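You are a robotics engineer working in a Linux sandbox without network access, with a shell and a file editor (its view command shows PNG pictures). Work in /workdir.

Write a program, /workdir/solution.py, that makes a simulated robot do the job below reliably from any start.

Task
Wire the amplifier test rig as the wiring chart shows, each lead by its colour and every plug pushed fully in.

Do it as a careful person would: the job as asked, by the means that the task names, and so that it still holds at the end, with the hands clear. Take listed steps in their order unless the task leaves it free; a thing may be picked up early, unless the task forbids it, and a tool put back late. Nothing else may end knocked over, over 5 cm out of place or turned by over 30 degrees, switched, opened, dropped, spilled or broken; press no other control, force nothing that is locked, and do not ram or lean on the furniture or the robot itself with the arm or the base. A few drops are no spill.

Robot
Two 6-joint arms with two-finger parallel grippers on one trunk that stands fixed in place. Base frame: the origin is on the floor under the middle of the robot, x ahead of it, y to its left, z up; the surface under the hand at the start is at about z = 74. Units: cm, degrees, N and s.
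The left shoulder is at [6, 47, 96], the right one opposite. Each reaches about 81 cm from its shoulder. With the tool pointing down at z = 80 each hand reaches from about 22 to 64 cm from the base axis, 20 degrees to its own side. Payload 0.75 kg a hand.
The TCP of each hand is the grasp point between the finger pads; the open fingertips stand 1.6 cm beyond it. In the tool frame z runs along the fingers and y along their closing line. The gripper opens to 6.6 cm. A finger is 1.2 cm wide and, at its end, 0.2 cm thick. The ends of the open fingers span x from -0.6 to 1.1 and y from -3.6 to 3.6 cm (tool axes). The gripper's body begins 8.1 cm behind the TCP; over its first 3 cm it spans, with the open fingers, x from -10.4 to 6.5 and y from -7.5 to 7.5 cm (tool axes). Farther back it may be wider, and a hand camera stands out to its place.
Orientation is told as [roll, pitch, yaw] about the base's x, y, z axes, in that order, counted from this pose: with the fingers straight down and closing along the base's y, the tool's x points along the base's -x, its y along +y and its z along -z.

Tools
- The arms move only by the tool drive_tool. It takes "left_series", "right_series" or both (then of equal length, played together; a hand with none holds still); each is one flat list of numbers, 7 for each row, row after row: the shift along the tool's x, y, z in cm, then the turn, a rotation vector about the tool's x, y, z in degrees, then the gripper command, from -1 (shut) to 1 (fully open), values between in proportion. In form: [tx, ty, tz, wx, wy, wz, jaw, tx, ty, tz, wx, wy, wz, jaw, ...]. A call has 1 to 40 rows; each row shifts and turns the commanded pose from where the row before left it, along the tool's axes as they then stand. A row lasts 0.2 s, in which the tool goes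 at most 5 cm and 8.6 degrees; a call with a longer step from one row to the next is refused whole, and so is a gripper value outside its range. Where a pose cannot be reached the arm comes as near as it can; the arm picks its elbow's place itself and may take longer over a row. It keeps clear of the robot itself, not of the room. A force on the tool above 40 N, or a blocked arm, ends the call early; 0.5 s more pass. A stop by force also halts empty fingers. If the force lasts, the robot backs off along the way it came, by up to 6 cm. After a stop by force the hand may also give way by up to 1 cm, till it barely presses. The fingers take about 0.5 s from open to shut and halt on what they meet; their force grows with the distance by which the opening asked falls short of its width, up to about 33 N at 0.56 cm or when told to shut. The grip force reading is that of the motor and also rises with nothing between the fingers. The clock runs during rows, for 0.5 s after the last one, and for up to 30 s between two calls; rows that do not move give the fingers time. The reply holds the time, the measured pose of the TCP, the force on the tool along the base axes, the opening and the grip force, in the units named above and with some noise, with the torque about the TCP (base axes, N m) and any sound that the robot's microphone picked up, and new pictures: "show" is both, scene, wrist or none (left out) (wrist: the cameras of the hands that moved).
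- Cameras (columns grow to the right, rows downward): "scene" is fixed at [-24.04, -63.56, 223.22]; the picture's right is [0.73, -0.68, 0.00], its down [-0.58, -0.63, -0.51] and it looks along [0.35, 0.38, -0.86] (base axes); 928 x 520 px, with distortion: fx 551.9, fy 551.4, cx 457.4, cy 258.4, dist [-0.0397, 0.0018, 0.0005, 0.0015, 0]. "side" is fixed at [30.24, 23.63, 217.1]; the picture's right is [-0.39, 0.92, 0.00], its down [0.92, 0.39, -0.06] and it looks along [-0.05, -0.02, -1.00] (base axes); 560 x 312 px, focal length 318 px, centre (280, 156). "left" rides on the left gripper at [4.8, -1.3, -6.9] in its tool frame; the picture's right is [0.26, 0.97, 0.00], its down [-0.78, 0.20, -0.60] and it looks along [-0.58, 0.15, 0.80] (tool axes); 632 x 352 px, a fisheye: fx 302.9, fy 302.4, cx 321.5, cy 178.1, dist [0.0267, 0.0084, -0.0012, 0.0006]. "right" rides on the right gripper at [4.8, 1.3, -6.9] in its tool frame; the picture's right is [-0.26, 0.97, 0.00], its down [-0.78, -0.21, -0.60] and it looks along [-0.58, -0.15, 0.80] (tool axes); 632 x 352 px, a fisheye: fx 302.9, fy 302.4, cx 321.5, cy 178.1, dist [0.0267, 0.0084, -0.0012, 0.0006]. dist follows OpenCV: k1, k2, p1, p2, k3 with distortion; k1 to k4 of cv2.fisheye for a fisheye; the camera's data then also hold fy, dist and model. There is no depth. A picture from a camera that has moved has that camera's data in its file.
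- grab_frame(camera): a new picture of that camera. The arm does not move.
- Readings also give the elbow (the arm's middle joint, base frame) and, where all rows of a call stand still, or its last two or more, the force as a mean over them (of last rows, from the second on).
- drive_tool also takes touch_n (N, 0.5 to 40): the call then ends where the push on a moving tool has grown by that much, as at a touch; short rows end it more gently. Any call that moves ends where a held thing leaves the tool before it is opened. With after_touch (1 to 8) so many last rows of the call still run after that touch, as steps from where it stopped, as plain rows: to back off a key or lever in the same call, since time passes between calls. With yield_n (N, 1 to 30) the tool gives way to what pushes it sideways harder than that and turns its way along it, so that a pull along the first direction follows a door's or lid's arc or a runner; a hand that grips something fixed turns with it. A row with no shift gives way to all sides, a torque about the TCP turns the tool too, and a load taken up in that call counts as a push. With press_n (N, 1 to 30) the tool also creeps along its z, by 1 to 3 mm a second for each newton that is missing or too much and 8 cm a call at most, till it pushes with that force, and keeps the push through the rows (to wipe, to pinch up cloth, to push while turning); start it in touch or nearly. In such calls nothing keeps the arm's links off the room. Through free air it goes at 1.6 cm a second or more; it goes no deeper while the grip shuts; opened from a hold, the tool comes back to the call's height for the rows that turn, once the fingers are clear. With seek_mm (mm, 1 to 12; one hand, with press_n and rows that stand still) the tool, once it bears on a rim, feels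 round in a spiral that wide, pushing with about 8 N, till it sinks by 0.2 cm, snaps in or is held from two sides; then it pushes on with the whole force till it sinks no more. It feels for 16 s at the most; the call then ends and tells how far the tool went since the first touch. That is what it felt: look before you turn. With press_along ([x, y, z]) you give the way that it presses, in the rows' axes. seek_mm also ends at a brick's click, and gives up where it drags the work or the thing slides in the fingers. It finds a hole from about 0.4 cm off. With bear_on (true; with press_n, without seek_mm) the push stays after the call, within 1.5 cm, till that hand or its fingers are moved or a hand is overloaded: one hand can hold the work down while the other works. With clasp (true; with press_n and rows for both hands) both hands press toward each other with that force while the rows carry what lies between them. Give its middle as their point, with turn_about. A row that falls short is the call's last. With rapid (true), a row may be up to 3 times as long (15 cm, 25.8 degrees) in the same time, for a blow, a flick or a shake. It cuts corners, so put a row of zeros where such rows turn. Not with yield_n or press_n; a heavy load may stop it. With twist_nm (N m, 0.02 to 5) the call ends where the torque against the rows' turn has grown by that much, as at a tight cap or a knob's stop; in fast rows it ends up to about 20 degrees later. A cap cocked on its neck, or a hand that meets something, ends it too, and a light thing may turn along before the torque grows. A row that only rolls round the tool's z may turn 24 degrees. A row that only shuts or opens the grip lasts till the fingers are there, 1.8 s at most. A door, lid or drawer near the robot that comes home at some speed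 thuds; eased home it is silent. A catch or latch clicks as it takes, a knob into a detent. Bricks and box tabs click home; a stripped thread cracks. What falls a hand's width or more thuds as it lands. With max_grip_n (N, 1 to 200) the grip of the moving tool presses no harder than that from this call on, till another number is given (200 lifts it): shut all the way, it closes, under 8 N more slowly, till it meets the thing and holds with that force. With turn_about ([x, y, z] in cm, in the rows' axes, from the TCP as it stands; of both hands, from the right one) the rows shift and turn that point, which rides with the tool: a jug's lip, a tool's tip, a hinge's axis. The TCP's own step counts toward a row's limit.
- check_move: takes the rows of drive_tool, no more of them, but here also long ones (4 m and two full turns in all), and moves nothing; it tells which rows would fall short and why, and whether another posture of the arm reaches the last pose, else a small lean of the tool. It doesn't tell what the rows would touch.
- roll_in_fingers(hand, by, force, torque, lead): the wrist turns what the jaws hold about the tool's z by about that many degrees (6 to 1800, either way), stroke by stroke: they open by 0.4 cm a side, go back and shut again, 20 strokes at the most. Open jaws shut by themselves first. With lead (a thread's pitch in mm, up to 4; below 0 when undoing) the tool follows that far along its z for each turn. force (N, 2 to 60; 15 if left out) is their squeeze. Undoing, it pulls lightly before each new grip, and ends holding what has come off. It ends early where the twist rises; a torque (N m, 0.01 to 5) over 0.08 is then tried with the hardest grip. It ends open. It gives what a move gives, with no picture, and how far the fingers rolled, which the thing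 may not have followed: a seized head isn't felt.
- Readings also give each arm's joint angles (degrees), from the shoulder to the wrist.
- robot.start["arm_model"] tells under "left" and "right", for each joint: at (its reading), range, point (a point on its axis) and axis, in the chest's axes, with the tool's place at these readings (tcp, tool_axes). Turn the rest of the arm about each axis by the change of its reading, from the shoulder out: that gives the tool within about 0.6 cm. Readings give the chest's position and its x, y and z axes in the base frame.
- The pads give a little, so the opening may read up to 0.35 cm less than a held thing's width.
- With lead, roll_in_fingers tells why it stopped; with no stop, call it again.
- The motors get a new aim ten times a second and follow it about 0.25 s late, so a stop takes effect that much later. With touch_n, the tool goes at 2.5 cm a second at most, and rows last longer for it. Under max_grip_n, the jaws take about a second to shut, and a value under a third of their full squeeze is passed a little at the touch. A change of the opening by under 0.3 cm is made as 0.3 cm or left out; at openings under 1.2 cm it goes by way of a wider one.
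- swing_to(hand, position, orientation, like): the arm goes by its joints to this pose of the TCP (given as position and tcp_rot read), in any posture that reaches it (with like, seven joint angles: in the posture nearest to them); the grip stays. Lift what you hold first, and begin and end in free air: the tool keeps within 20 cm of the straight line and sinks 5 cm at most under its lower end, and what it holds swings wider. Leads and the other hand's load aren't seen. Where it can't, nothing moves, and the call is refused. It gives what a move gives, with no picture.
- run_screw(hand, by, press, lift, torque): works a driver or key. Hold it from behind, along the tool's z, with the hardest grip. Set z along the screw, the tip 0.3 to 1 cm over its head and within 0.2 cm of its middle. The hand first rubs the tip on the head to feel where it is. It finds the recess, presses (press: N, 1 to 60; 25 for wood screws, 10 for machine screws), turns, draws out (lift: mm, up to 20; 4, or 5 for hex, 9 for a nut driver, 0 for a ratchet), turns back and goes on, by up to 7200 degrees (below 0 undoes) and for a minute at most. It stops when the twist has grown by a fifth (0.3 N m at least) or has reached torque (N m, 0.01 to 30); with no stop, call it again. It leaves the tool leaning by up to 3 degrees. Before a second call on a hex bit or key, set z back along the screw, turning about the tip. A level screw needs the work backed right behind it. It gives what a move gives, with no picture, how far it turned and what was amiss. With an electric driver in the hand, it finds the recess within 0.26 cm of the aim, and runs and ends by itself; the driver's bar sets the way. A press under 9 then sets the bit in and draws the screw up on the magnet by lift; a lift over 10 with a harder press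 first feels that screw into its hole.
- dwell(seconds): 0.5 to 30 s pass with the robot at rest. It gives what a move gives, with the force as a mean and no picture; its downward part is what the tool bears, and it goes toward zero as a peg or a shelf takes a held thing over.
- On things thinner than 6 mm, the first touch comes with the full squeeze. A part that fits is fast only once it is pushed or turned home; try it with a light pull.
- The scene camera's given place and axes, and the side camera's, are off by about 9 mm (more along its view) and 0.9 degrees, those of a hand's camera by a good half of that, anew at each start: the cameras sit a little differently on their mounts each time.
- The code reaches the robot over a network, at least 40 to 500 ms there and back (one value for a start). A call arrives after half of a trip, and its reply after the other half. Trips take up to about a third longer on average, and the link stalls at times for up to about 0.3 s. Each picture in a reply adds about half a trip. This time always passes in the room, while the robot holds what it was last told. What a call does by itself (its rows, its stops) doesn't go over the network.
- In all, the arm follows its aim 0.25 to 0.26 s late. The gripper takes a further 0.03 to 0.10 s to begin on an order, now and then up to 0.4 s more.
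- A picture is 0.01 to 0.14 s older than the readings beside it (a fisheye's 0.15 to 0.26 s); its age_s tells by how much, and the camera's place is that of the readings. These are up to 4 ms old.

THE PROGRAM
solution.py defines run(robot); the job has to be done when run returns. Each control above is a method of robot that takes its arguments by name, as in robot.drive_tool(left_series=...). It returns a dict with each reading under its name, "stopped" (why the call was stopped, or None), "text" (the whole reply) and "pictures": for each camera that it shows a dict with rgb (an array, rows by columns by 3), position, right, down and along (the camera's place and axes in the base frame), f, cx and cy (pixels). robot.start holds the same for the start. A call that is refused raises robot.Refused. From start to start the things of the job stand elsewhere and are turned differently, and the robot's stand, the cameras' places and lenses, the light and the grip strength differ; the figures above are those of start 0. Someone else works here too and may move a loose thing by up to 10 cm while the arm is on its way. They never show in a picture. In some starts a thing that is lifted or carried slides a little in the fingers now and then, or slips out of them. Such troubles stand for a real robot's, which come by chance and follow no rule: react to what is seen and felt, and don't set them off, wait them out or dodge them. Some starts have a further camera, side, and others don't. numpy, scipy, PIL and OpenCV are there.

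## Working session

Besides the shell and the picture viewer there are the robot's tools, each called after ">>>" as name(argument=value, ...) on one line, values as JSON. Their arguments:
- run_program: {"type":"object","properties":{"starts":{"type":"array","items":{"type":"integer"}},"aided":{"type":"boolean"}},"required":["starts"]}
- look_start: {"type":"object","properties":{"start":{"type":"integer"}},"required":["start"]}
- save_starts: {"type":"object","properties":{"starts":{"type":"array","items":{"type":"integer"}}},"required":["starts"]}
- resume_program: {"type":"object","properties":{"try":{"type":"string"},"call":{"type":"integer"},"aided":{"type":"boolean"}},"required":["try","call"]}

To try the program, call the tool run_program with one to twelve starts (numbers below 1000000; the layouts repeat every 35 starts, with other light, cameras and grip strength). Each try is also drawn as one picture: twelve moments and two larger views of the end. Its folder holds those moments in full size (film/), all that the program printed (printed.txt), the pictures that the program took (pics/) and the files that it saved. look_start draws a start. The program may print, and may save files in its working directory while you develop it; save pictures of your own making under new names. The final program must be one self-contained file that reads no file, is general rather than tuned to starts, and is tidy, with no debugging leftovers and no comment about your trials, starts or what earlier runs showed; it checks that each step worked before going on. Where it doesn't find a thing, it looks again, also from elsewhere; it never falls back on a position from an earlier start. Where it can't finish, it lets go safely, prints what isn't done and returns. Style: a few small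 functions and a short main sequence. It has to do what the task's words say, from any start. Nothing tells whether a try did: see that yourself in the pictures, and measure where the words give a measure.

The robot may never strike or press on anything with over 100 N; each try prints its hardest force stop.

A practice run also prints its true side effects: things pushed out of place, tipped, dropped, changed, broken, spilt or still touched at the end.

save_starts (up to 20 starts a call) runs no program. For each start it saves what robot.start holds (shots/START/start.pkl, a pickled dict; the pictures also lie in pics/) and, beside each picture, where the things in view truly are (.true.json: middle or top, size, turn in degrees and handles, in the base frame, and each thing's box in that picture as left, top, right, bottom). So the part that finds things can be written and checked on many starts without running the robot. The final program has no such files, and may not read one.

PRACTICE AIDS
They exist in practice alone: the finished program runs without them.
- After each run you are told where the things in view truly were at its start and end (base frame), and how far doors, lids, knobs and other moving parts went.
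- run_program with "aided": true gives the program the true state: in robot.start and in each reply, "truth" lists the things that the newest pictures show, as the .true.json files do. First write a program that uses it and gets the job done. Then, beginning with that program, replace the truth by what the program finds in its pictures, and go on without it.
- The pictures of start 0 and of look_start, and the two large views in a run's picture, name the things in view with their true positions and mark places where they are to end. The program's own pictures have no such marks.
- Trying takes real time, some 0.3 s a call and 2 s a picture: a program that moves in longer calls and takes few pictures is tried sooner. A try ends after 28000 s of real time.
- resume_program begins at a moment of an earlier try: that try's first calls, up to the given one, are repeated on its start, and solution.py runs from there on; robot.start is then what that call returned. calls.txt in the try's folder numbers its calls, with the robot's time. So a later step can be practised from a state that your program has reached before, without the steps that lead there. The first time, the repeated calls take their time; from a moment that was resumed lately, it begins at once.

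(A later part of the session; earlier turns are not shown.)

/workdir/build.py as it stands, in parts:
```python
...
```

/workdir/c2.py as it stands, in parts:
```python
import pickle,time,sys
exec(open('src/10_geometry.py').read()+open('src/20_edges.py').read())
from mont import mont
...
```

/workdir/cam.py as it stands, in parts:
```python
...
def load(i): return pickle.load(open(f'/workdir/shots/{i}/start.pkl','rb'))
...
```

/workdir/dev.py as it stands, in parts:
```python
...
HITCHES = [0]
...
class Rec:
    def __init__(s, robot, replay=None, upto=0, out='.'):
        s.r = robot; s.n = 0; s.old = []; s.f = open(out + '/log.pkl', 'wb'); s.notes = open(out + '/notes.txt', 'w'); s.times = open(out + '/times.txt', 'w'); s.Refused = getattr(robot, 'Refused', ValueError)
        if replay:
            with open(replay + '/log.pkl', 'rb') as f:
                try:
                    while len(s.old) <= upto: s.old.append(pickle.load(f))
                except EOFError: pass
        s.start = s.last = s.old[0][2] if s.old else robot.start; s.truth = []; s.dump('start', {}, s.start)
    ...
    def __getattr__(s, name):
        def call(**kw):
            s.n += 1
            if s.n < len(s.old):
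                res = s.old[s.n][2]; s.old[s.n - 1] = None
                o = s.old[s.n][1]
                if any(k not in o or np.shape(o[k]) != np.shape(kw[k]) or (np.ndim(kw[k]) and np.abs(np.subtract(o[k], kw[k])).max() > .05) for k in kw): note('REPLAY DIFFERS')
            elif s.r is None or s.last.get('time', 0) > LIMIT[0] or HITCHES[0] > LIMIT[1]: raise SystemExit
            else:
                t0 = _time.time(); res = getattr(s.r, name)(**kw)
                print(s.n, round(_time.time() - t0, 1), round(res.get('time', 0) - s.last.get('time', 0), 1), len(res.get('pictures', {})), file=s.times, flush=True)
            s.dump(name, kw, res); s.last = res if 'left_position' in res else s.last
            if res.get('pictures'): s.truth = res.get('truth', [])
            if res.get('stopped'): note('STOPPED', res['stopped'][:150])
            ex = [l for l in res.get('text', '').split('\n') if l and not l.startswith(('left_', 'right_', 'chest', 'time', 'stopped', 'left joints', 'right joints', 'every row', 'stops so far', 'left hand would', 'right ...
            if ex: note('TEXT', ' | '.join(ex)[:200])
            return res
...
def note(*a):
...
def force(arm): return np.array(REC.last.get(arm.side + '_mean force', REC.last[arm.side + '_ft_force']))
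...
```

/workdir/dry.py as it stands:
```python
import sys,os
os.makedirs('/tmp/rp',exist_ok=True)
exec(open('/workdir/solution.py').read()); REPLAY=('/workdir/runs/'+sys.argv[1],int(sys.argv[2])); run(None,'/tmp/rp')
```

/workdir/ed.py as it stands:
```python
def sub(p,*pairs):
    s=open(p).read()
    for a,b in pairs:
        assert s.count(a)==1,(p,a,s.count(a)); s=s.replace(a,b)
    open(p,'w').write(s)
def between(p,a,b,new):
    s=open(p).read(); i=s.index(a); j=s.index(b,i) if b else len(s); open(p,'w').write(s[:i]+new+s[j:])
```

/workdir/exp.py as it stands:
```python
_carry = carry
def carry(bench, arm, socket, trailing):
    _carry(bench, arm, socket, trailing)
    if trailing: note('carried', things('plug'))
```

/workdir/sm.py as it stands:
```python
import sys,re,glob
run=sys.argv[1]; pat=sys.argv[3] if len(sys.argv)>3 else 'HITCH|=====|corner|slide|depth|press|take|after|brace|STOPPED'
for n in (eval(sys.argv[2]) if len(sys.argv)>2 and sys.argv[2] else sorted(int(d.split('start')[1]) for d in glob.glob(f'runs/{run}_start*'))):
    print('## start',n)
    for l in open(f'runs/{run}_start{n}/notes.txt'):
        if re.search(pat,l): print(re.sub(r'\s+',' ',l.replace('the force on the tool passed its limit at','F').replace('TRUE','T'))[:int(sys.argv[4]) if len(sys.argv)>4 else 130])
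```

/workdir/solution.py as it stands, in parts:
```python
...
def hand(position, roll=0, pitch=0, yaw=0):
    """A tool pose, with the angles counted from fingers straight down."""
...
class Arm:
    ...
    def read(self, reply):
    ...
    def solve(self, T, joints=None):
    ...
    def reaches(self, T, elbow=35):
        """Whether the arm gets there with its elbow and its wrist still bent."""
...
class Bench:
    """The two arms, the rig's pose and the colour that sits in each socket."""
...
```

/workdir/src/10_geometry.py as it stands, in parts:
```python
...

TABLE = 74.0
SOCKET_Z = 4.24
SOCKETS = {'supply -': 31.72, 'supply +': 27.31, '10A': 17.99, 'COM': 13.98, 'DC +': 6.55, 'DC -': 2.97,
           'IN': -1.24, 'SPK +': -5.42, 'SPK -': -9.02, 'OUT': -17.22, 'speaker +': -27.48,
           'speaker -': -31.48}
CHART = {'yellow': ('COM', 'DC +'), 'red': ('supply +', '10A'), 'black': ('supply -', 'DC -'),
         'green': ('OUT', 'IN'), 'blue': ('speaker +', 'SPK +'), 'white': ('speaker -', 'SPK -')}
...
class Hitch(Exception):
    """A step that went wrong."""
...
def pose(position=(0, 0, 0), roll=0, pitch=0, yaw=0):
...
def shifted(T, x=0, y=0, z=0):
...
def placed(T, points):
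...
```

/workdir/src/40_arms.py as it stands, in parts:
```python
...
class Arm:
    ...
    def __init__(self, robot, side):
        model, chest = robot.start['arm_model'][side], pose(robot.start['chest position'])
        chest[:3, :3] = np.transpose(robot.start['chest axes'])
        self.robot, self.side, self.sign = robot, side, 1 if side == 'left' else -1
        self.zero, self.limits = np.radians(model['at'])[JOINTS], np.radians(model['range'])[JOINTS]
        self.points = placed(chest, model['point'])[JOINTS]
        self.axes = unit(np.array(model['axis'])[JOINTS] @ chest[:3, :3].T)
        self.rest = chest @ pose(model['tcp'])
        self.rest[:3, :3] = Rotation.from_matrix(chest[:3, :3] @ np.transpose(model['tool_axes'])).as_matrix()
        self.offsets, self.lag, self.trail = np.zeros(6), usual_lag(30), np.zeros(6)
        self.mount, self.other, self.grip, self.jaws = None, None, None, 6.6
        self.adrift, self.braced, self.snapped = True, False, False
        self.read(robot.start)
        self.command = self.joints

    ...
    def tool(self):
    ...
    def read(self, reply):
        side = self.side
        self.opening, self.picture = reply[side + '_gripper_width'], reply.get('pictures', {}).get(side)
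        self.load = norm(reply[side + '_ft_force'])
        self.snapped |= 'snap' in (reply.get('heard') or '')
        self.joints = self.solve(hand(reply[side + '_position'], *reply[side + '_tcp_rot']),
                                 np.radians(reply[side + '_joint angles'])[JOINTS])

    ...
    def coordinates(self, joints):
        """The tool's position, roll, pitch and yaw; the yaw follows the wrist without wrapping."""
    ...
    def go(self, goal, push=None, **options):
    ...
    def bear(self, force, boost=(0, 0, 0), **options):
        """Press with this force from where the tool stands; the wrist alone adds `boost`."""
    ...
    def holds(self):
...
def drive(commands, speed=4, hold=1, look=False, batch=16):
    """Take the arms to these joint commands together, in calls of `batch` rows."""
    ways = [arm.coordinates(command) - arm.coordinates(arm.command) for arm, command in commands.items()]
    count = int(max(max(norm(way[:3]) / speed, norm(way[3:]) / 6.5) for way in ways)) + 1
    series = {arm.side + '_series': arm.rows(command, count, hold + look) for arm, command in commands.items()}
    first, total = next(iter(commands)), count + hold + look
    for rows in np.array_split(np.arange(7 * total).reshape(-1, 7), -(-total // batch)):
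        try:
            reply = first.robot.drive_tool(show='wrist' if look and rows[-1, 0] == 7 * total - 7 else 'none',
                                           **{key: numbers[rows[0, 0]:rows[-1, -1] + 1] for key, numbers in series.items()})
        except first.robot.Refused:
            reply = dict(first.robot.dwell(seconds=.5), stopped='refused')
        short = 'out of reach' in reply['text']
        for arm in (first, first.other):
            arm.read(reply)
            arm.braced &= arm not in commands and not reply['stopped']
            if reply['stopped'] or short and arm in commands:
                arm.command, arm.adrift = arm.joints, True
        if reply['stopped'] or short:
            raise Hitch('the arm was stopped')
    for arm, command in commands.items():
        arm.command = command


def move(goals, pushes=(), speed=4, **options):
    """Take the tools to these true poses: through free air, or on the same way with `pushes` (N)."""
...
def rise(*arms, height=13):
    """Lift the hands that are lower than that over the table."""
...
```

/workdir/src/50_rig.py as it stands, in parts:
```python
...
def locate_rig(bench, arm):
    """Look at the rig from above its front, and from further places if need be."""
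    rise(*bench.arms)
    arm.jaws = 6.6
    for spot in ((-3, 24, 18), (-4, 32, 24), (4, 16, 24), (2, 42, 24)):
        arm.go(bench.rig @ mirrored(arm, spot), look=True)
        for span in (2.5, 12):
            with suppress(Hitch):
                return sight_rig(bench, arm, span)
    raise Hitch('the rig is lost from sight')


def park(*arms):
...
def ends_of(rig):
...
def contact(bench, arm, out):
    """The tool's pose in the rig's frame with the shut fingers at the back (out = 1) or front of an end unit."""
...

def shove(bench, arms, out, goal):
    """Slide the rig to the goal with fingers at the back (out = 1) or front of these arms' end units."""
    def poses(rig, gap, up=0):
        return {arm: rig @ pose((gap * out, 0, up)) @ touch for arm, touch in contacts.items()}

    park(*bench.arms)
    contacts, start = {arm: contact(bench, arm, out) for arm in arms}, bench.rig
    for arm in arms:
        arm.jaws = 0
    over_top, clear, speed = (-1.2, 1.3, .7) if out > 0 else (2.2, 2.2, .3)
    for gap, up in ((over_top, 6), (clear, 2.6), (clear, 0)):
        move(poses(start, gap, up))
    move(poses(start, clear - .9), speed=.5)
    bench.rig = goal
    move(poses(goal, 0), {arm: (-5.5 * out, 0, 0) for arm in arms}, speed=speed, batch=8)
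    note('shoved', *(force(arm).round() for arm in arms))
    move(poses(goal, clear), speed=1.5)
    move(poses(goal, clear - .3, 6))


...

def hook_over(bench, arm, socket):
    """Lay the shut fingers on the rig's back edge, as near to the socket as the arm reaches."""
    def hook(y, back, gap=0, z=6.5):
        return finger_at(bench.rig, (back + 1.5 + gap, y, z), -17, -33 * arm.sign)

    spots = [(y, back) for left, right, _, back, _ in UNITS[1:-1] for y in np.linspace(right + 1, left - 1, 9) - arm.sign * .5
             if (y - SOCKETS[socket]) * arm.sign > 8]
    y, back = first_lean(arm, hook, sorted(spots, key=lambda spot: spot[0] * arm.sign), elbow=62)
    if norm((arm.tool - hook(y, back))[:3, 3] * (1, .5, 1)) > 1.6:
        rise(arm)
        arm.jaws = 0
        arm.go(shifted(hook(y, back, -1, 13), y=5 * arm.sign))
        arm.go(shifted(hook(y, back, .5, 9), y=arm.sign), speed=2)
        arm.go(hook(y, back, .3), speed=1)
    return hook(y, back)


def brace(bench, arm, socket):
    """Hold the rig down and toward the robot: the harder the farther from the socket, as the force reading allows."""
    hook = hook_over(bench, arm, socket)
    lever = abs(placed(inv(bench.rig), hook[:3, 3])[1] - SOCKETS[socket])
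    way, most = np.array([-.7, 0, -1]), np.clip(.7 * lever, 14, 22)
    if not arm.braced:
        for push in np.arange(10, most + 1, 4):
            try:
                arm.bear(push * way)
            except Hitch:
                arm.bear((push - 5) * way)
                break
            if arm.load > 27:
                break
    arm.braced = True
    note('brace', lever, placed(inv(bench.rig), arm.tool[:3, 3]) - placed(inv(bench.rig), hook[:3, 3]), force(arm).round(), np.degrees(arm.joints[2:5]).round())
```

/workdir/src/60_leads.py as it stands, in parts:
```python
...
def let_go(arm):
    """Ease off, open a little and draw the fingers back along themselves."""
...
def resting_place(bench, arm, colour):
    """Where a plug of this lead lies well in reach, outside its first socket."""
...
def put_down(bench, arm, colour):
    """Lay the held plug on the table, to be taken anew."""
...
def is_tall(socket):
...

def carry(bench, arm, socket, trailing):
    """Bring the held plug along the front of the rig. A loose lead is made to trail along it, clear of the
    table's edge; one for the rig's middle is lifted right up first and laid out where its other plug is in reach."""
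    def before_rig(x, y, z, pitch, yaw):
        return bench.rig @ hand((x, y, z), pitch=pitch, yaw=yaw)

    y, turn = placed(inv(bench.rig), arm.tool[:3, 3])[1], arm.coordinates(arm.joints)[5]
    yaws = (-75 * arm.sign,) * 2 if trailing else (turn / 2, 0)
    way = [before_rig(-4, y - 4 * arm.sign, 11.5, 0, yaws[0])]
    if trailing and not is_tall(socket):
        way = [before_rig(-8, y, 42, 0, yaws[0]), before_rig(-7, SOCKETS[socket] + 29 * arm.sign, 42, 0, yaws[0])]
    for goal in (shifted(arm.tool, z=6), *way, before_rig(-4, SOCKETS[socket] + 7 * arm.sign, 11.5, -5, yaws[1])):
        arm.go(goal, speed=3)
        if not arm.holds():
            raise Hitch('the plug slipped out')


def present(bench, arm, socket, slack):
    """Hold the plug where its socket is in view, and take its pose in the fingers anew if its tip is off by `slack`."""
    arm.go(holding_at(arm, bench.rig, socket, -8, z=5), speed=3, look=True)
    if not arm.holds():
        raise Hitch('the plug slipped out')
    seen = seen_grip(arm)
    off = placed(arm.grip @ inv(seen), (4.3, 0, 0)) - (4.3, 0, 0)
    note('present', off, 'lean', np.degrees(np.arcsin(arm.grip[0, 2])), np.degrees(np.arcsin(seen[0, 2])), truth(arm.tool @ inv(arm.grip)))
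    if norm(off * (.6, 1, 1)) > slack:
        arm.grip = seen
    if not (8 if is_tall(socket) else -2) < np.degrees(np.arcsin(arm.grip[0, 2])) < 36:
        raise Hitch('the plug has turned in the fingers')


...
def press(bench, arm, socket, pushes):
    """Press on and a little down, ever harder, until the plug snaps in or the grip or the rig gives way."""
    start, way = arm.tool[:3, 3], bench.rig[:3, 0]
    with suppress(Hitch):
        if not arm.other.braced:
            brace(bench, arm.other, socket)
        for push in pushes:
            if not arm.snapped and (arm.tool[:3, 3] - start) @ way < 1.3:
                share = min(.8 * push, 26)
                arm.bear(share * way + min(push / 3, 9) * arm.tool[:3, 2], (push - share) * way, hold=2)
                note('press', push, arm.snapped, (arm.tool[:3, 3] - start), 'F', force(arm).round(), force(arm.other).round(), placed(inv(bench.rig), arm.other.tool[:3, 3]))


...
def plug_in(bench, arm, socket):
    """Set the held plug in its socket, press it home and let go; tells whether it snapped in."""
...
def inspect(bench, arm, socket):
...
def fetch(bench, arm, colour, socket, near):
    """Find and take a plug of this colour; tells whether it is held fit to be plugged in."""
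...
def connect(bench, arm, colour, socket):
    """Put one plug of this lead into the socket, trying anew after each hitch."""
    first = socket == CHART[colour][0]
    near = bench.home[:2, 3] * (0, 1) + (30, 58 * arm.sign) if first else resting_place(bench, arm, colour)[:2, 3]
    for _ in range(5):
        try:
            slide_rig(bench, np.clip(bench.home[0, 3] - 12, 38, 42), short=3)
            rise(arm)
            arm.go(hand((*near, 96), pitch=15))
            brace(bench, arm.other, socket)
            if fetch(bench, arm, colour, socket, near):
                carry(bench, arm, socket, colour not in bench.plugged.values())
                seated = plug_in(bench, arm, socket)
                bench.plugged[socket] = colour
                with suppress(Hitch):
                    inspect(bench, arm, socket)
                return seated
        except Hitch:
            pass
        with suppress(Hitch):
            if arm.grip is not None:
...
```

```bash
cd /workdir; python build.py final; cat > s4.py <<'E'
import pickle
exec(open('solution.py').read())
class R: start=pickle.load(open('shots/0/start.pkl','rb'))
b=Bench(R)
print(np.degrees(b.arms[0].limits))
for arm in b.arms:
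  for x in (30,33,36):
    for y in (15,30,47,60,68,74,80,84):
        T=hand((x,y*arm.sign,116),yaw=-75*arm.sign); print(arm.side,x,y,arm.reaches(T),np.degrees(arm.solve(T)).round())
E
python s4.py | head -32
```

```text
1151 lines
[[-175.  175.]
 [-104.   70.]
 [   2.  178.]
 [-175.  175.]
 [-105.  126.]
 [-175.  175.]]
left 30 15 True [ 53.  13.  53.  -0. 114. -22.]
left 30 30 True [ 35.  -9.  81.  -0. 108. -40.]
left 30 47 True [  0. -19.  91.  -0. 109. -75.]
left 30 60 True [ -28.  -13.   85.   -0.  108. -103.]
left 30 68 True [ -41.   -5.   76.   -0.  109. -116.]
left 30 74 True [ -48.    4.   66.   -0.  110. -123.]
left 30 80 True [ -54.   15.   50.   -0.  115. -129.]
left 30 84 False [ -57.   26.   33.   -0.  121. -132.]
left 33 15 True [ 50.  18.  45.  -0. 116. -25.]
left 33 30 True [ 32.  -5.  76.  -0. 109. -43.]
left 33 47 True [  0. -14.  86.  -0. 108. -75.]
left 33 60 True [ -26.   -8.   80.   -0.  108. -101.]
left 33 68 True [ -38.   -0.   71.   -0.  109. -113.]
left 33 74 True [ -45.    9.   59.   -0.  112. -120.]
left 33 80 True [ -51.   21.   42.   -0.  118. -126.]
left 33 84 False [ -54.   45.   -4.   -0.  139. -129.]
left 36 15 False [ 47.  25.  34.  -0. 121. -28.]
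left 36 30 True [ 30.   1.  70.  -0. 110. -46.]
left 36 47 True [  0.  -8.  80.  -0. 108. -75.]
left 36 60 True [-23.  -3.  74.  -0. 109. -98.]
left 36 68 True [ -35.    5.   64.   -0.  111. -110.]
left 36 74 True [ -42.   14.   52.   -0.  114. -117.]
left 36 80 False [ -48.   28.   28.   -0.  123. -123.]
left 36 84 False [ -51.   33.   22.   -0.  124. -126.]
right 30 15 True [ 53.  13.  53.  -0. 114. -22.]
right 30 30 True [ 35.  -9.  81.  -0. 108. -40.]
```

```bash
cd /workdir; python sm.py 042 "[19]" "present|before|press|depth|behind|HITCH|TEXT|take|lined|close" 190 | awk '$1>=68 && $1<=150' | cut -c1-200; python sm.py 042 "[34]" "present|before|press|depth|behind|HITCH|TEXT|take|lined|close" 190 | awk '$1>=59 && $1<=125' | cut -c1-200
```

```text
71 t129 close yellow (0, -15, 0) [31.41 32.16 74.55] 68.54 moved [-0.05 0.09 0. 0. 0. -0.14] T d[ 0.17 -0.42 0.05] yaw-1 tilt90 
76 t135 take 1.02 table 74.04 held-plug [-0.11 0.04 0.04 0. 0. 0.2 ] T d[ 0.13 -0.45 0.01] yaw0 tilt90 
81 t144 present [0.08 0.04 0.2 ] lean 15.03 11.65 T d[ 0.32 -0.15 0.16] yaw-0 tilt94 
85 t150 lined [ 0.15 0.05 0.1 0.12 -0.18 -0.5 ] 
85 t150 before DC + 0 0 [-4.75 0.06 0.09] T d[ 0.29 -0.16 0.06] yaw-0 tilt94 
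88 t154 press 18 False [ 0.17 -0.01 -0.02] F [-12. -4. 8.] [12. 1. 15.] [11.88 -3.03 6.07] 
89 t155 depth -3.92 -3.85 False 74.20 [39.24 -7.66] 0.41 T d[ 0.28 -0.21 0.08] yaw0 tilt96 
90 t157 press 27 False [0.13 0.05 0.03] F [-22. 5. 7.] [12. 1. 15.] [11.84 -3.06 6.07] 
91 t158 depth -3.79 -3.76 False 74.15 [39.25 -7.64] 0.39 T d[ 0.23 -0.16 0.07] yaw-1 tilt96 
92 t160 press 24 False [ 0. -0.01 0. ] F [-26. 12. 6.] [12. 1. 15.] [11.84 -3.08 6.06] 
93 t161 press 30 False [ 0.02 0. -0. ] F [-26. 6. 8.] [12. 1. 15.] [11.85 -3.08 6.06] 
94 t162 press 35 False [ 0.08 0.01 -0. ] F [-30. 10. 7.] [13. 1. 15.] [11.88 -3.09 6.07] 
95 t164 press 40 False [ 0.09 -0.01 -0. ] F [-28. 3. 7.] [13. 1. 15.] [11.91 -3.09 6.06] 
96 t165 press 45 False [ 0.11 -0. -0. ] F [-32. 11. 7.] [12. 1. 15.] [11.92 -3.09 6.06] 
98 t169 depth -3.75 -3.70 False 74.02 [39.24 -7.67] 0.43 T d[ 0.22 -0.12 0.11] yaw-0 tilt95 
98 t169 HITCH the plug is not in its socket @ connect>plug_in>press_from_behind 
107 t188 TEXT heard: thud 
118 t206 close yellow (0, -15, 0) [31.12 25.5 74.55] -11.58 moved [-0.1 0.25 0. 0. 0. 0.03] T d[ 0.39 -0.07 0.05] yaw-0 tilt90 
123 t213 take 1.08 table 74.06 held-plug [0.03 0.13 0.06 0. 0. 0.36] T d[ 0.46 -0.1 -0.01] yaw0 tilt90 
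128 t220 present [0.04 0.01 0.05] lean 15.19 15.98 T d[ 0.32 -0.06 0.22] yaw-0 tilt90 
132 t226 lined [ 0.06 -0.12 0.01 -0.23 -0.08 0.3 ] 
132 t226 before DC + 0 0 [-4.84 -0.13 0.01] T d[ 0.26 -0.15 0.07] yaw-0 tilt90 
135 t231 press 18 False [0.46 0.07 0.01] F [-8. -8. 4.] [11. 1. 14.] [11.77 -3.12 6.21] 
136 t232 depth -3.45 -3.46 False 76.25 [38.32 -7.65] 1.72 T d[ 0.28 -0.17 0.1 ] yaw-1 tilt90 
137 t234 press 24 False [ 0.13 0.02 -0.01] F [-14. -8. 7.] [12. 1. 14.] [11.7 -3.19 6.2 ] 
138 t235 press 30 False [ 0.17 0.03 -0.04] F [-20. -7. 6.] [13. 2. 14.] [11.72 -3.19 6.2 ] 
139 t237 press 35 False [ 0.23 0.03 -0.05] F [-22. -7. 8.] [12. 1. 14.] [11.73 -3.2 6.19] 
140 t238 press 40 False [ 0.25 0.04 -0.06] F [-25. -1. 7.] [12. 2. 15.] [11.74 -3.2 6.19] 
141 t239 press 45 False [ 0.42 0.06 -0.12] F [-21. -10. 6.] [12. 2. 15.] [11.74 -3.2 6.19] 
143 t243 depth -3.04 -2.96 False 77.39 [38.28 -7.67] 1.65 T d[ 0.01 -0.19 0.23] yaw-2 tilt92 
149 t253 behind (1.95, 0) 1.02 [-1.73 -0.08 0.36] [38.27 -7.67] 1.67 
150 t255 press 18 False [ 0.05 0.06 -0.02] F [-10. -9. 5.] [13. 2. 14.] [11.76 -3.17 6.18] 
62 t122 close yellow (0, -15, 0) [26.5 46.44 74.55] 85.28 moved [-0.07 0.08 0. 0. 0. 0.1 ] T d[ 0.23 -0.24 0.05] yaw-0 tilt90 
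67 t129 take 1.02 table 74.10 held-plug [-0.07 0.01 0.1 0. 0. 0.13] T d[ 0.13 -0.23 -0.05] yaw1 tilt90 
72 t139 present [0.03 0.03 0.01] lean 15.17 15.93 T d[0.37 0.14 0.03] yaw1 tilt90 
76 t145 lined [ 0.01 -0.11 -0.01 -0.38 0.39 0.49] 
76 t145 before DC + 0 0 [-4.9 -0.13 -0. ] T d[ 0.33 0.11 -0.01] yaw0 tilt90 
79 t149 press 18 False [ 0.02 0.01 -0.01] F [-14. -1. 6.] [12. 1. 17.] [11.98 -1.61 6.29] 
80 t150 depth -4.31 -4.41 False 94.09 [38.09 2.28] 0.19 T d[0.29 0.06 0.1 ] yaw0 tilt91 
82 t154 present [0.01 0.03 0.2 ] lean 15.17 12.60 T d[0.36 0.15 0.06] yaw-0 tilt92 
86 t161 lined [-0. -0.01 -0.03 -0.23 0.24 0.31] 
86 t161 before DC + 0 0 [-4.91 -0.02 -0.03] T d[ 0.34 0.11 -0.08] yaw-1 tilt90 
89 t165 press 18 False [0.05 0.04 0.01] F [-16. 4. 4.] [11. 1. 17.] [11.98 -1.6 6.27] 
90 t166 depth -4.31 -4.43 False 92.53 [38.08 2.26] 0.17 T d[ 0.3 0.09 -0.01] yaw0 tilt90 
92 t170 present [-0.06 -0. 0.11] lean 12.60 11.31 T d[0.33 0.12 0.01] yaw-0 tilt92 
96 t176 lined [ 0.07 0.08 0.15 -0.43 0.07 0.3 ] 
96 t176 before DC + 0 0.30 [-4.83 0.07 0.45] T d[ 0.32 0.12 -0.03] yaw-1 tilt92 
99 t181 press 18 False [0.01 0.01 0. ] F [-18. 6. 5.] [12. 1. 17.] [12.04 -1.6 6.27] 
100 t182 depth -4.41 -4.44 False 92.22 [38.1 2.25] 0.21 T d[0.28 0.07 0.03] yaw0 tilt92 
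102 t186 present [-0.04 0. 0.15] lean 12.60 10.29 T d[0.27 0.13 0.04] yaw-0 tilt92 
106 t192 lined [-0.22 -0.07 -0.04 -0.59 0.2 0.21] 
106 t192 before DC + 0 -0.30 [-5.13 -0.08 -0.34] T d[ 0.32 0.07 -0.08] yaw-1 tilt91 
109 t196 press 18 False [ 0.01 -0.01 -0.02] F [-13. -1. 7.] [12. 1. 17.] [11.96 -1.61 6.26] 
110 t197 depth -4.43 -4.45 False 90.94 [38.1 2.26] 0.15 T d[ 0.3 0.11 -0.08] yaw-0 tilt90 
112 t201 present [-0.01 -0.03 0.08] lean 10.29 9.23 T d[0.29 0.13 0.01] yaw-0 tilt92 
116 t208 lined [ 0.03 0.02 -0.07 0.11 -0.07 0.01] 
116 t208 before DC + 0.30 0 [-4.87 0.33 -0.07] T d[0.38 0.06 0.04] yaw-0 tilt93 
119 t212 press 18 False [0.2 0.01 0.04] F [-9. -4. 2.] [11. 1. 17.] [11.97 -1.6 6.26] 
120 t213 depth -3.51 -3.48 False 91.73 [38.06 2.29] 0.16 T d[ 0.32 0.13 -0.07] yaw-0 tilt93 
121 t215 press 24 False [ 0.03 0.01 -0.01] F [-18. 0. 5.] [12. 1. 17.] [11.99 -1.61 6.26] 
122 t216 press 30 False [ 0.11 -0.02 -0.01] F [-19. -5. 7.] [12. 2. 16.] [12.01 -1.61 6.25] 
123 t218 press 35 False [ 0.22 -0.02 -0.03] F [-19. -7. 7.] [13. 2. 16.] [12.02 -1.62 6.25] 
124 t219 press 40 False [ 0.24 -0.02 -0.03] F [-26. 2. 6.] [12. 1. 17.] [12.05 -1.62 6.27] 
125 t220 TEXT heard: snap 
125 t220 press 45 True [ 0.75 -0.02 0.02] F [-22. 0. 3.] [12. 1. 18.] [12.04 -1.61 6.27] 
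```

```bash
cd /workdir; rm -rf src_old7; cp -r src src_old7; cat > /tmp/e.py <<'E'
from ed import *
sub('src/10_geometry.py',("'red': ('supply +', '10A')","'red': ('10A', 'supply +')"),
 ("TABLE = 74.0\n","TABLE = 74.0\nTIME_LIMIT = 1500\n"))
sub('src/40_arms.py',
 ("self.adrift, self.braced, self.snapped = True, False, False","self.adrift, self.braced, self.snapped = True, 0, False"),
 ("        self.load = norm(reply[side + '_ft_force'])\n","        self.time, self.force = reply['time'], np.array(reply[side + '_ft_force'])\n"),
 ("""            arm.braced &= arm not in commands and not reply['stopped']
            if reply['stopped'] or short and arm in commands:
                arm.command, arm.adrift = arm.joints, True
""","""            eased = arm.braced and arm.force[2] < 5
            if reply['stopped'] or (short if arm in commands else eased):
                note('adrift', arm.side, arm.braced, arm.force)
                arm.command, arm.adrift, arm.braced = arm.joints, True, 0
            if arm in commands:
                arm.braced = 0
"""))
between('src/50_rig.py','def shove(','def hook_over(','''def with_ends(rig, left, right):
    """The rig with the fronts of its ends at these x."""
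    return pose(((left + right) / 2, rig[1, 3], TABLE), yaw=np.degrees((right - left) / 70))


def shove(bench, arms, out, goal):
    """Slide the rig to the goal with fingers at the back (out = 1) or front of these arms' end units."""
    def poses(rig, gap=0, up=0):
        return {arm: rig @ pose((gap * out, 0, up)) @ touch for arm, touch in contacts.items()}

    park(*bench.arms)
    contacts, start = {arm: contact(bench, arm, out) for arm in arms}, bench.rig
    for arm in arms:
        arm.jaws = 0
    over_top, clear, speed, push = (-1.2, 1.3, .7, (-5.5, 0, 0)) if out > 0 else (2.2, 2.2, .3, (7, 0, 3))
    for gap, up in ((over_top, 6), (clear, 2.6), (clear, 0)):
        move(poses(start, gap, up))
    move(poses(start, clear - .9), speed=.5)
    with suppress(Hitch):
        for rig in (start, goal):
            move(poses(rig), dict.fromkeys(arms, push), speed=speed, batch=8)
    note('shoved', *(force(arm).round() for arm in arms))
    ways = [arm.tool[0, 3] - poses(start)[arm][0, 3] if arm in arms else 0 for arm in bench.arms]
    bench.rig = with_ends(start, *ends_of(start) + ways)
    move(poses(bench.rig, clear), speed=1.5)
    move(poses(bench.rig, clear - .3, 6))


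def slide_rig(bench, wanted, short=2):
    """Bring the fronts of the rig's ends to these x, or at most `short` nearer, looking after each shove."""
    for _ in range(8):
        ends = ends_of(bench.rig)
        out = 1 if max(ends - wanted) > 2 else -1
        excess = (ends - wanted) * out
        note('slide miss', ends - wanted, bench.rig[1, 3])
        if max(excess) <= (2 if out > 0 else short):
            return
        arms = list(compress(bench.arms, excess > 1))
        with suppress(Hitch):
            shove(bench, arms, out, with_ends(bench.rig, *np.where(excess > 1, wanted, ends)))
        locate_rig(bench, arms[0])
    raise Hitch('the rig could not be moved')


''')
sub('src/50_rig.py',("((-3, 24, 18), (-4, 32, 24), (4, 16, 24), (2, 42, 24))","((-3, 24, 18), (-11, 26, 23), (4, 16, 24), (-6, 42, 24))"))
between('src/50_rig.py','def brace(',None,'''def brace(bench, arm, socket, more=0):
    """Hold the rig down and toward the robot: the harder the farther from the socket, as the force reading allows."""
    hook = hook_over(bench, arm, socket)
    lever = abs(placed(inv(bench.rig), hook[:3, 3])[1] - SOCKETS[socket])
    way, most = np.array([-.7, 0, -1]), max(np.clip(.75 * lever, 14, 26), arm.braced + more)
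    for push in np.arange(max(10, arm.braced + 4), most + 1, 4):
        if arm.braced and norm(arm.force) > 27:
            break
        try:
            arm.bear(push * way)
        except Hitch:
            arm.bear((push - 5) * way)
            arm.braced = push - 5
            break
        arm.braced = push
    note('brace', lever, placed(inv(bench.rig), arm.tool[:3, 3]) - placed(inv(bench.rig), hook[:3, 3]), force(arm).round(), np.degrees(arm.joints[2:5]).round(), arm.braced)


''')
between('src/60_leads.py','def carry(','def present(','''def carry(bench, arm, socket, first):
    """Bring the held plug along the front of the rig. By its first plug a lead is lifted clear of the others
    and laid out where its second plug is in reach."""
    def before_rig(x, y, z, pitch, yaw):
        return bench.rig @ hand((x, np.clip(y, -58, 58), z), pitch=pitch, yaw=yaw)

    y, turn = placed(inv(bench.rig), arm.tool[:3, 3])[1], arm.coordinates(arm.joints)[5]
    way, yaw = [before_rig(-4, y - 4 * arm.sign, 11.5, 0, turn / 2)], -75 * arm.sign * first
    if first:
        way = [before_rig(-8, y, 42, 0, yaw), before_rig(-6, SOCKETS[socket] + 29 * arm.sign, 42, 0, yaw)]
    for goal in (shifted(arm.tool, z=6), *way, before_rig(-4, SOCKETS[socket] + 7 * arm.sign, 11.5, -5, yaw)):
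        arm.go(goal, speed=3)
        if not arm.holds():
            raise Hitch('the plug slipped out')


''')
sub('src/60_leads.py',("""        if not arm.other.braced:
            brace(bench, arm.other, socket)
        for push in pushes:
            if not arm.snapped and (arm.tool[:3, 3] - start) @ way < 1.3:
""","""        for push in pushes:
            if not arm.snapped and (arm.tool[:3, 3] - start) @ way < 1.3:
                if not arm.other.braced:
                    brace(bench, arm.other, socket)
"""),
("""            brace(bench, arm.other, socket)
            press(bench, arm, socket, (18, 27, 34, 40, 45))""","""            brace(bench, arm.other, socket, more=4 * is_tall(socket))
            press(bench, arm, socket, (18, 27, 34, 40, 45))"""),
("""    for _ in range(5):
        try:
            slide_rig(""","""    for _ in range(5 * (arm.time < TIME_LIMIT)):
        try:
            slide_rig("""))
E
python /tmp/e.py 2>&1 || PYTHONPATH=. python /tmp/e.py; sed -n '/^def connect/,$p' src/60*; grep -n "load" src/*
```

```text
def connect(bench, arm, colour, socket):
    """Put one plug of this lead into the socket, trying anew after each hitch."""
    first = socket == CHART[colour][0]
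    near = bench.home[:2, 3] * (0, 1) + (30, 58 * arm.sign) if first else resting_place(bench, arm, colour)[:2, 3]
    for _ in range(5 * (arm.time < TIME_LIMIT)):
        try:
            slide_rig(bench, np.clip(bench.home[0, 3] - 12, 38, 42), short=3)
            rise(arm)
            arm.go(hand((*near, 96), pitch=15))
            brace(bench, arm.other, socket)
            if fetch(bench, arm, colour, socket, near):
                carry(bench, arm, socket, colour not in bench.plugged.values())
                seated = plug_in(bench, arm, socket)
                bench.plugged[socket] = colour
                with suppress(Hitch):
                    inspect(bench, arm, socket)
                return seated
        except Hitch:
            pass
        with suppress(Hitch):
            if arm.grip is not None:
                near = resting_place(bench, arm, colour)[:2, 3]
                put_down(bench, arm, colour) if arm.opening > .1 else let_go(arm)
            locate_rig(bench, arm)
    return False
```

```bash
cd /workdir; ls -d runs/03[3-6]* runs/04[01]* | tr '\n' ' '; echo; for d in runs/036_* runs/042_* runs/035* runs/034*; do python - $d <<'E'
import sys,numpy as np
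a=np.loadtxt(sys.argv[1]+'/times.txt'); c=a[:,2].cumsum(); r=a[:,1].cumsum()
print(sys.argv[1],'sim',c[-1].round(),'real',r[-1].round(),'ratio by 100s:',[round(float(a[(c>=k)&(c<k+100),1].sum()/max(1,a[(c>=k)&(c<k+100),2].sum())),1) for k in range(0,int(c[-1]),100)], open(sys.argv[1]+'/printed.txt').read()[-40:].strip().replace('\n',' '))
E
done
```

```text
runs/033_start34 runs/034_start0 runs/034_start13 runs/034_start33 runs/034_start7 runs/035_start0 runs/036_start0 runs/036_start13 runs/036_start33 runs/036_start7 runs/040_start0 runs/040_start1 runs/040_start13 runs/040_start2 runs/040_start3 runs/040_start33 runs/040_start34 runs/040_start4 runs/040_start5 runs/040_start6 runs/040_start7 runs/040_start8 runs/041_start10 runs/041_start11 runs/041_start13 runs/041_start3 runs/041_start34 runs/041_start4 runs/041_start5 runs/041_start6 runs/041_start7 runs/041_start8 
runs/036_start0 sim -861.0 real 3822.0 ratio by 100s: [] calls 343 sim 608.4 real 3854
runs/036_start13 sim 416.0 real 2550.0 ratio by 100s: [16.9, 3.5, 7.6, 5.9, 4.8] ly in COM calls 302 sim 583.5 real 2575
runs/036_start33 sim -2512.0 real 7113.0 ratio by 100s: [] y in 10A calls 595 sim 1103.8 real 7151
runs/036_start7 sim -3779.0 real 4614.0 ratio by 100s: [] y in DC + calls 372 sim 631.7 real 4644
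runs/042_start0 sim -88643.0 real 4434.0 ratio by 100s: [] calls 477 sim 616.1 real 4461
runs/042_start10 sim 117.0 real 7492.0 ratio by 100s: [13.7, 10.1] calls 240 sim 481.6 real 7512
runs/042_start12 sim -5272.0 real 7138.0 ratio by 100s: [] calls 518 sim 842.7 real 7167
runs/042_start13 sim -3757.0 real 6855.0 ratio by 100s: [] calls 488 sim 886.6 real 6883
runs/042_start14 sim -3680.0 real 8543.0 ratio by 100s: [] calls 564 sim 961.9 real 8573
runs/042_start19 sim -2709.0 real 6612.0 ratio by 100s: [] rom sight calls 542 sim 877.7 real 6648
runs/042_start25 sim -10210.0 real 7862.0 ratio by 100s: [] y in 10A calls 583 sim 1126.8 real 7897
runs/042_start33 sim 263.0 real 4104.0 ratio by 100s: [11.9, 17.0, 2.0] ly in COM calls 185 sim 353.9 real 4121
runs/042_start34 sim -21775.0 real 6974.0 ratio by 100s: [] calls 572 sim 922.2 real 7004
runs/042_start6 sim -5854.0 real 8057.0 ratio by 100s: [] calls 599 sim 984.5 real 8089
runs/042_start7 sim -5192.0 real 5950.0 ratio by 100s: [] calls 481 sim 769.4 real 5981
runs/042_start8 sim -426.0 real 7799.0 ratio by 100s: [] ly in 10A calls 434 sim 822.3 real 7835
runs/035_start0 sim 23.0 real 58.0 ratio by 100s: [2.5] calls 86 sim 180.6 real 70
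runs/034_start0 sim -490.0 real 1655.0 ratio by 100s: [] calls 166 sim 345.9 real 1684
runs/034_start13 sim -550.0 real 1029.0 ratio by 100s: [] calls 99 sim 207.7 real 1048
runs/034_start33 sim -229.0 real 1663.0 ratio by 100s: [] calls 118 sim 226.7 real 1681
runs/034_start7 sim -553.0 real 938.0 ratio by 100s: [] calls 105 sim 197.2 real 958
```

```bash
cd /workdir; cat > /tmp/e.py <<'E'
from ed import *
between('src/60_leads.py','def connect(',None,'''def connect(bench, arm, colour, socket):
    """Put one plug of this lead into the socket, trying anew after each hitch."""
    first, station = colour not in bench.plugged.values(), np.clip(bench.home[0, 3] - 12, 38, 42)
    near = bench.home[:2, 3] * (0, 1) + (30, 58 * arm.sign) if first else resting_place(bench, arm, colour)[:2, 3]
    for tried in range(5):
        if arm.time > TIME_LIMIT:
            break
        with suppress(Hitch):
            slide_rig(bench, station, short=3)
            rise(arm)
            arm.go(hand((*near, 96), pitch=15))
            brace(bench, arm.other, socket)
            if fetch(bench, arm, colour, socket, near):
                carry(bench, arm, socket, first)
                seated = plug_in(bench, arm, socket)
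                bench.plugged[socket] = colour
                with suppress(Hitch):
                    inspect(bench, arm, socket)
                return seated
        with suppress(Hitch):
            if arm.grip is not None:
                near = resting_place(bench, arm, colour)[:2, 3]
                put_down(bench, arm, colour) if arm.opening > .1 else let_go(arm)
            elif tried == 1 and not first:
                slide_rig(bench, station + 11)  # draws the lead's free end away from the table's edge
            locate_rig(bench, arm)
    return False


''')
E
PYTHONPATH=. python /tmp/e.py; cat > solution.py <<'E'
import time
def run(robot):
    a=time.time(); robot.dwell(seconds=10); print(round(a%10000), round(time.time()%10000))
E
```

```text
(no output)
```

>>> run_program(starts=[1], aided=true)

```text
start 1: the program ran to its end; ended at 11 s after 1 calls; force stops 0; side effects: none; picture: runs/043_start1/film.png
truly, at the start (base frame, cm): patch lead middle [28.2, 63.6, 74.2]; banana plug middle [29.1, 52.3, 74.6], turned -166.0 degrees; banana plug middle [32.8, 53.2, 74.6], turned -166.0 degrees; patch lead middle [36.9, 74.8, 74.2]; banana plug middle [35.1, 63.5, 74.6], turned -179.0 degrees; banana plug middle [38.9, 63.6, 74.6], turned -179.0 degrees; patch lead middle [53.5, 73.4, 74.2]; banana plug middle [46.2, 64.7, 74.6], turned 150.0 degrees; banana plug middle [49.5, 62.8, 74.6], turned 150.0 degrees; patch lead middle [28.0, -74.5, 74.2]; jack plug middle [26.0, -63.4, 74.6], turned 0.0 degrees; jack plug middle [29.8, -63.4, 74.6], turned 0.0 degrees; patch lead middle [38.6, -74.9, 74.2]; banana plug middle [33.4, -64.4, 74.6], turned 20.0 degrees; banana plug middle [36.7, -64.2, 74.6], turned 18.0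 degrees; patch lead middle [43.5, -76.4, 74.4]
truly, at the end (base frame, cm): patch lead middle [28.2, 63.6, 74.2]; banana plug middle [29.1, 52.3, 74.6], turned -166.0 degrees; banana plug middle [32.8, 53.2, 74.6], turned -166.0 degrees; patch lead middle [36.9, 74.8, 74.2]; banana plug middle [35.1, 63.5, 74.6], turned -179.0 degrees; banana plug middle [38.9, 63.6, 74.6], turned -179.0 degrees; patch lead middle [53.5, 73.4, 74.2]; banana plug middle [46.2, 64.7, 74.6], turned 150.0 degrees; banana plug middle [49.5, 62.8, 74.6], turned 150.0 degrees; patch lead middle [28.0, -74.5, 74.2]; jack plug middle [26.0, -63.4, 74.6], turned 0.0 degrees; jack plug middle [29.8, -63.4, 74.6], turned 0.0 degrees; patch lead middle [38.6, -74.9, 74.2]; banana plug middle [33.4, -64.4, 74.6], turned 20.0 degrees; banana plug middle [36.7, -64.2, 74.6], turned 18.0 degrees; patch lead middle [43.5, -76.4, 74.4]
671 681
```

>>> run_program(starts=[2], aided=true)

```text
start 2: the program ran to its end; ended at 11 s after 1 calls; force stops 0; side effects: none; picture: runs/044_start2/film.png
truly, at the start (base frame, cm): patch lead middle [32.6, 77.5, 74.2]; banana plug middle [33.4, 65.7, 74.6], turned -173.0 degrees; banana plug middle [36.7, 67.4, 74.6], turned -166.0 degrees; patch lead middle [29.2, 68.4, 74.2]; banana plug middle [28.0, 57.0, 74.6], turned -175.0 degrees; banana plug middle [31.7, 57.4, 74.6], turned -174.0 degrees; patch lead middle [41.4, 77.8, 74.2]; banana plug middle [42.0, 66.4, 74.6], turned -167.0 degrees; banana plug middle [45.7, 67.3, 74.6], turned -167.0 degrees; patch lead middle [27.3, -63.4, 74.2]; jack plug middle [24.3, -52.5, 74.6], turned 6.0 degrees; jack plug middle [28.1, -52.1, 74.6], turned 6.0 degrees; patch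 lead middle [35.2, -74.2, 74.2]; banana plug middle [33.5, -63.3, 74.6], turned -10.0 degrees; banana plug middle [37.3, -64.0, 74.6], turned -10.0 degrees; patch lead middle [41.1, -66.0, 74.2]
truly, at the end (base frame, cm): patch lead middle [32.6, 77.5, 74.2]; banana plug middle [33.4, 65.7, 74.6], turned -173.0 degrees; banana plug middle [36.7, 67.4, 74.6], turned -166.0 degrees; patch lead middle [29.2, 68.4, 74.2]; banana plug middle [28.0, 57.0, 74.6], turned -175.0 degrees; banana plug middle [31.7, 57.4, 74.6], turned -174.0 degrees; patch lead middle [41.4, 77.8, 74.2]; banana plug middle [42.0, 66.4, 74.6], turned -167.0 degrees; banana plug middle [45.7, 67.3, 74.6], turned -167.0 degrees; patch lead middle [27.3, -63.4, 74.2]; jack plug middle [24.3, -52.5, 74.6], turned 6.0 degrees; jack plug middle [28.1, -52.1, 74.6], turned 6.0 degrees; patch lead middle [35.2, -74.2, 74.2]; banana plug middle [33.5, -63.3, 74.6], turned -10.0 degrees; banana plug middle [37.3, -64.0, 74.6], turned -10.0 degrees; patch lead middle [41.1, -66.0, 74.2]
717 727
```

```bash
cd /workdir; cat > /tmp/e.py <<'E'
from ed import *
sub('dev.py',("or HITCHES[0] > LIMIT[1]:","or HITCHES[0] > LIMIT[1] or _time.time() - s.t0 > 8400:"),("s.r = robot; s.n = 0;","s.r = robot; s.t0 = _time.time(); s.n = 0;"),
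 ("round(res.get('time', 0) - s.last.get('time', 0), 1)","round(res.get('time', s.last.get('time', 0)) - s.last.get('time', 0), 1)"))
E
PYTHONPATH=. python /tmp/e.py; EXP=1 LIMIT="(1250, 24)" python build.py; python dry.py 042_start7 60; tail -5 /tmp/rp/notes.txt | cut -c1-200; grep -c DIFFERS /tmp/rp/notes.txt; grep -E "slide|shoved|brace|HITCH" /tmp/rp/notes.txt | head; python -m pyflakes solution.py 2>/dev/null | head
```

```text
1255 lines
Traceback (most recent call last):
  File "<string>", line 1250, in run
  File "<string>", line 1180, in run
  File "<string>", line 1153, in connect
  File "<string>", line 811, in slide_rig
  File "<string>", line 741, in locate_rig
  File "<string>", line 725, in sight_rig
  File "<string>", line 470, in view
  File "<string>", line 115, in __init__
TypeError: 'NoneType' object is not subscriptable

calls 20 sim 49.5 real 13
19 t44 REPLAY DIFFERS
19 t47 move l [35.  16.2 92.7 -0.3 -0.9 -0.2] err [-17.12  -9.09   4.73  19.49  23.77  -4.42] w 6.60 F [-8.  9. -3.] lag [ 24.9  -4.8  -8.8 -18.7  42.8  34.5] v 4 
19 t47 move r [ 50.9 -41.3  87.5  21.4 -22.6  -8.4] err [-1.13 -0.02 -0.53 -0.32  0.84  0.47] w 0.00 F [ 1. -1. -7.] lag [ 0.3 -1.1  2.8 -0.4 -0.6 -1.3] v 4 
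20 t47 REPLAY DIFFERS
20 t50 move l [29.5 50.3 95.5  0.1 16.2  0. ] err [-6.55 34.23  3.49  0.06 16.24  0.02] w 6.60 F [ 3. -0. -5.] lag [-51.9 -26.6  29.6  -3.   13.3 -50.8] v 4 
6
9 t29 slide miss [7.67 7.6 ] -7.97
17 t43 shoved [-13.   4.   2.] [-10.   0.   5.]
```

```bash
cd /workdir; sed 's/for rig in (start, goal)/for rig in (goal,)/' solution.py > /tmp/sol2.py; sed 's#/workdir/solution.py#/tmp/sol2.py#' dry.py > /tmp/dry2.py; python /tmp/dry2.py 042_start7 112; grep -E "slide|shoved|brace|HITCH|after|adrift" /tmp/rp/notes.txt | cut -c1-160; tail -2 /tmp/rp/notes.txt | cut -c1-150
```

```text
calls 113 sim 185.7 real 17
9 t29 slide miss [7.67 7.6 ] -7.97
16 t42 shoved [21. -3. -3.] [21. -2. -1.]
19 t47 slide miss [0.14 0.14] -8.01
25 t58 brace 8.02 [-0.13  0.16  0.2 ] [ 9.  2. 21.] [75. 29. 25.] 14.00
59 t106 after COM [38.17 -7.97 74.  ] 0.26 TRUE d[0.5  0.29 0.06] yaw-1 tilt90
59 t106 slide miss [0.01 0.33] -7.97
67 t119 brace 9.53 [ 0.29 -0.14 -0.52] [17.  5. 14.] [93. 50. 21.] 14.00
94 t162 after DC + [37.88 -8.05 74.  ] 0.27 TRUE d[0.65 0.31 0.06] yaw-0 tilt90
94 t162 slide miss [-0.28  0.05] -8.05
102 t175 brace 9.79 [-0.04 -0.02 -0.51] [18.  8. 16.] [71. 26. 26.] 14.00
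112 t185 REPLAY DIFFERS
112 t186 move l [ 24.6  44.6  76.6 -10.5 -19.8 -86.2] err [  0.07   0.25   0.09 -11.94  -0.12   2.12] w 2.39 F [4. 3. 4.] lag [-12.7   4.4  -1.6  17.5
```

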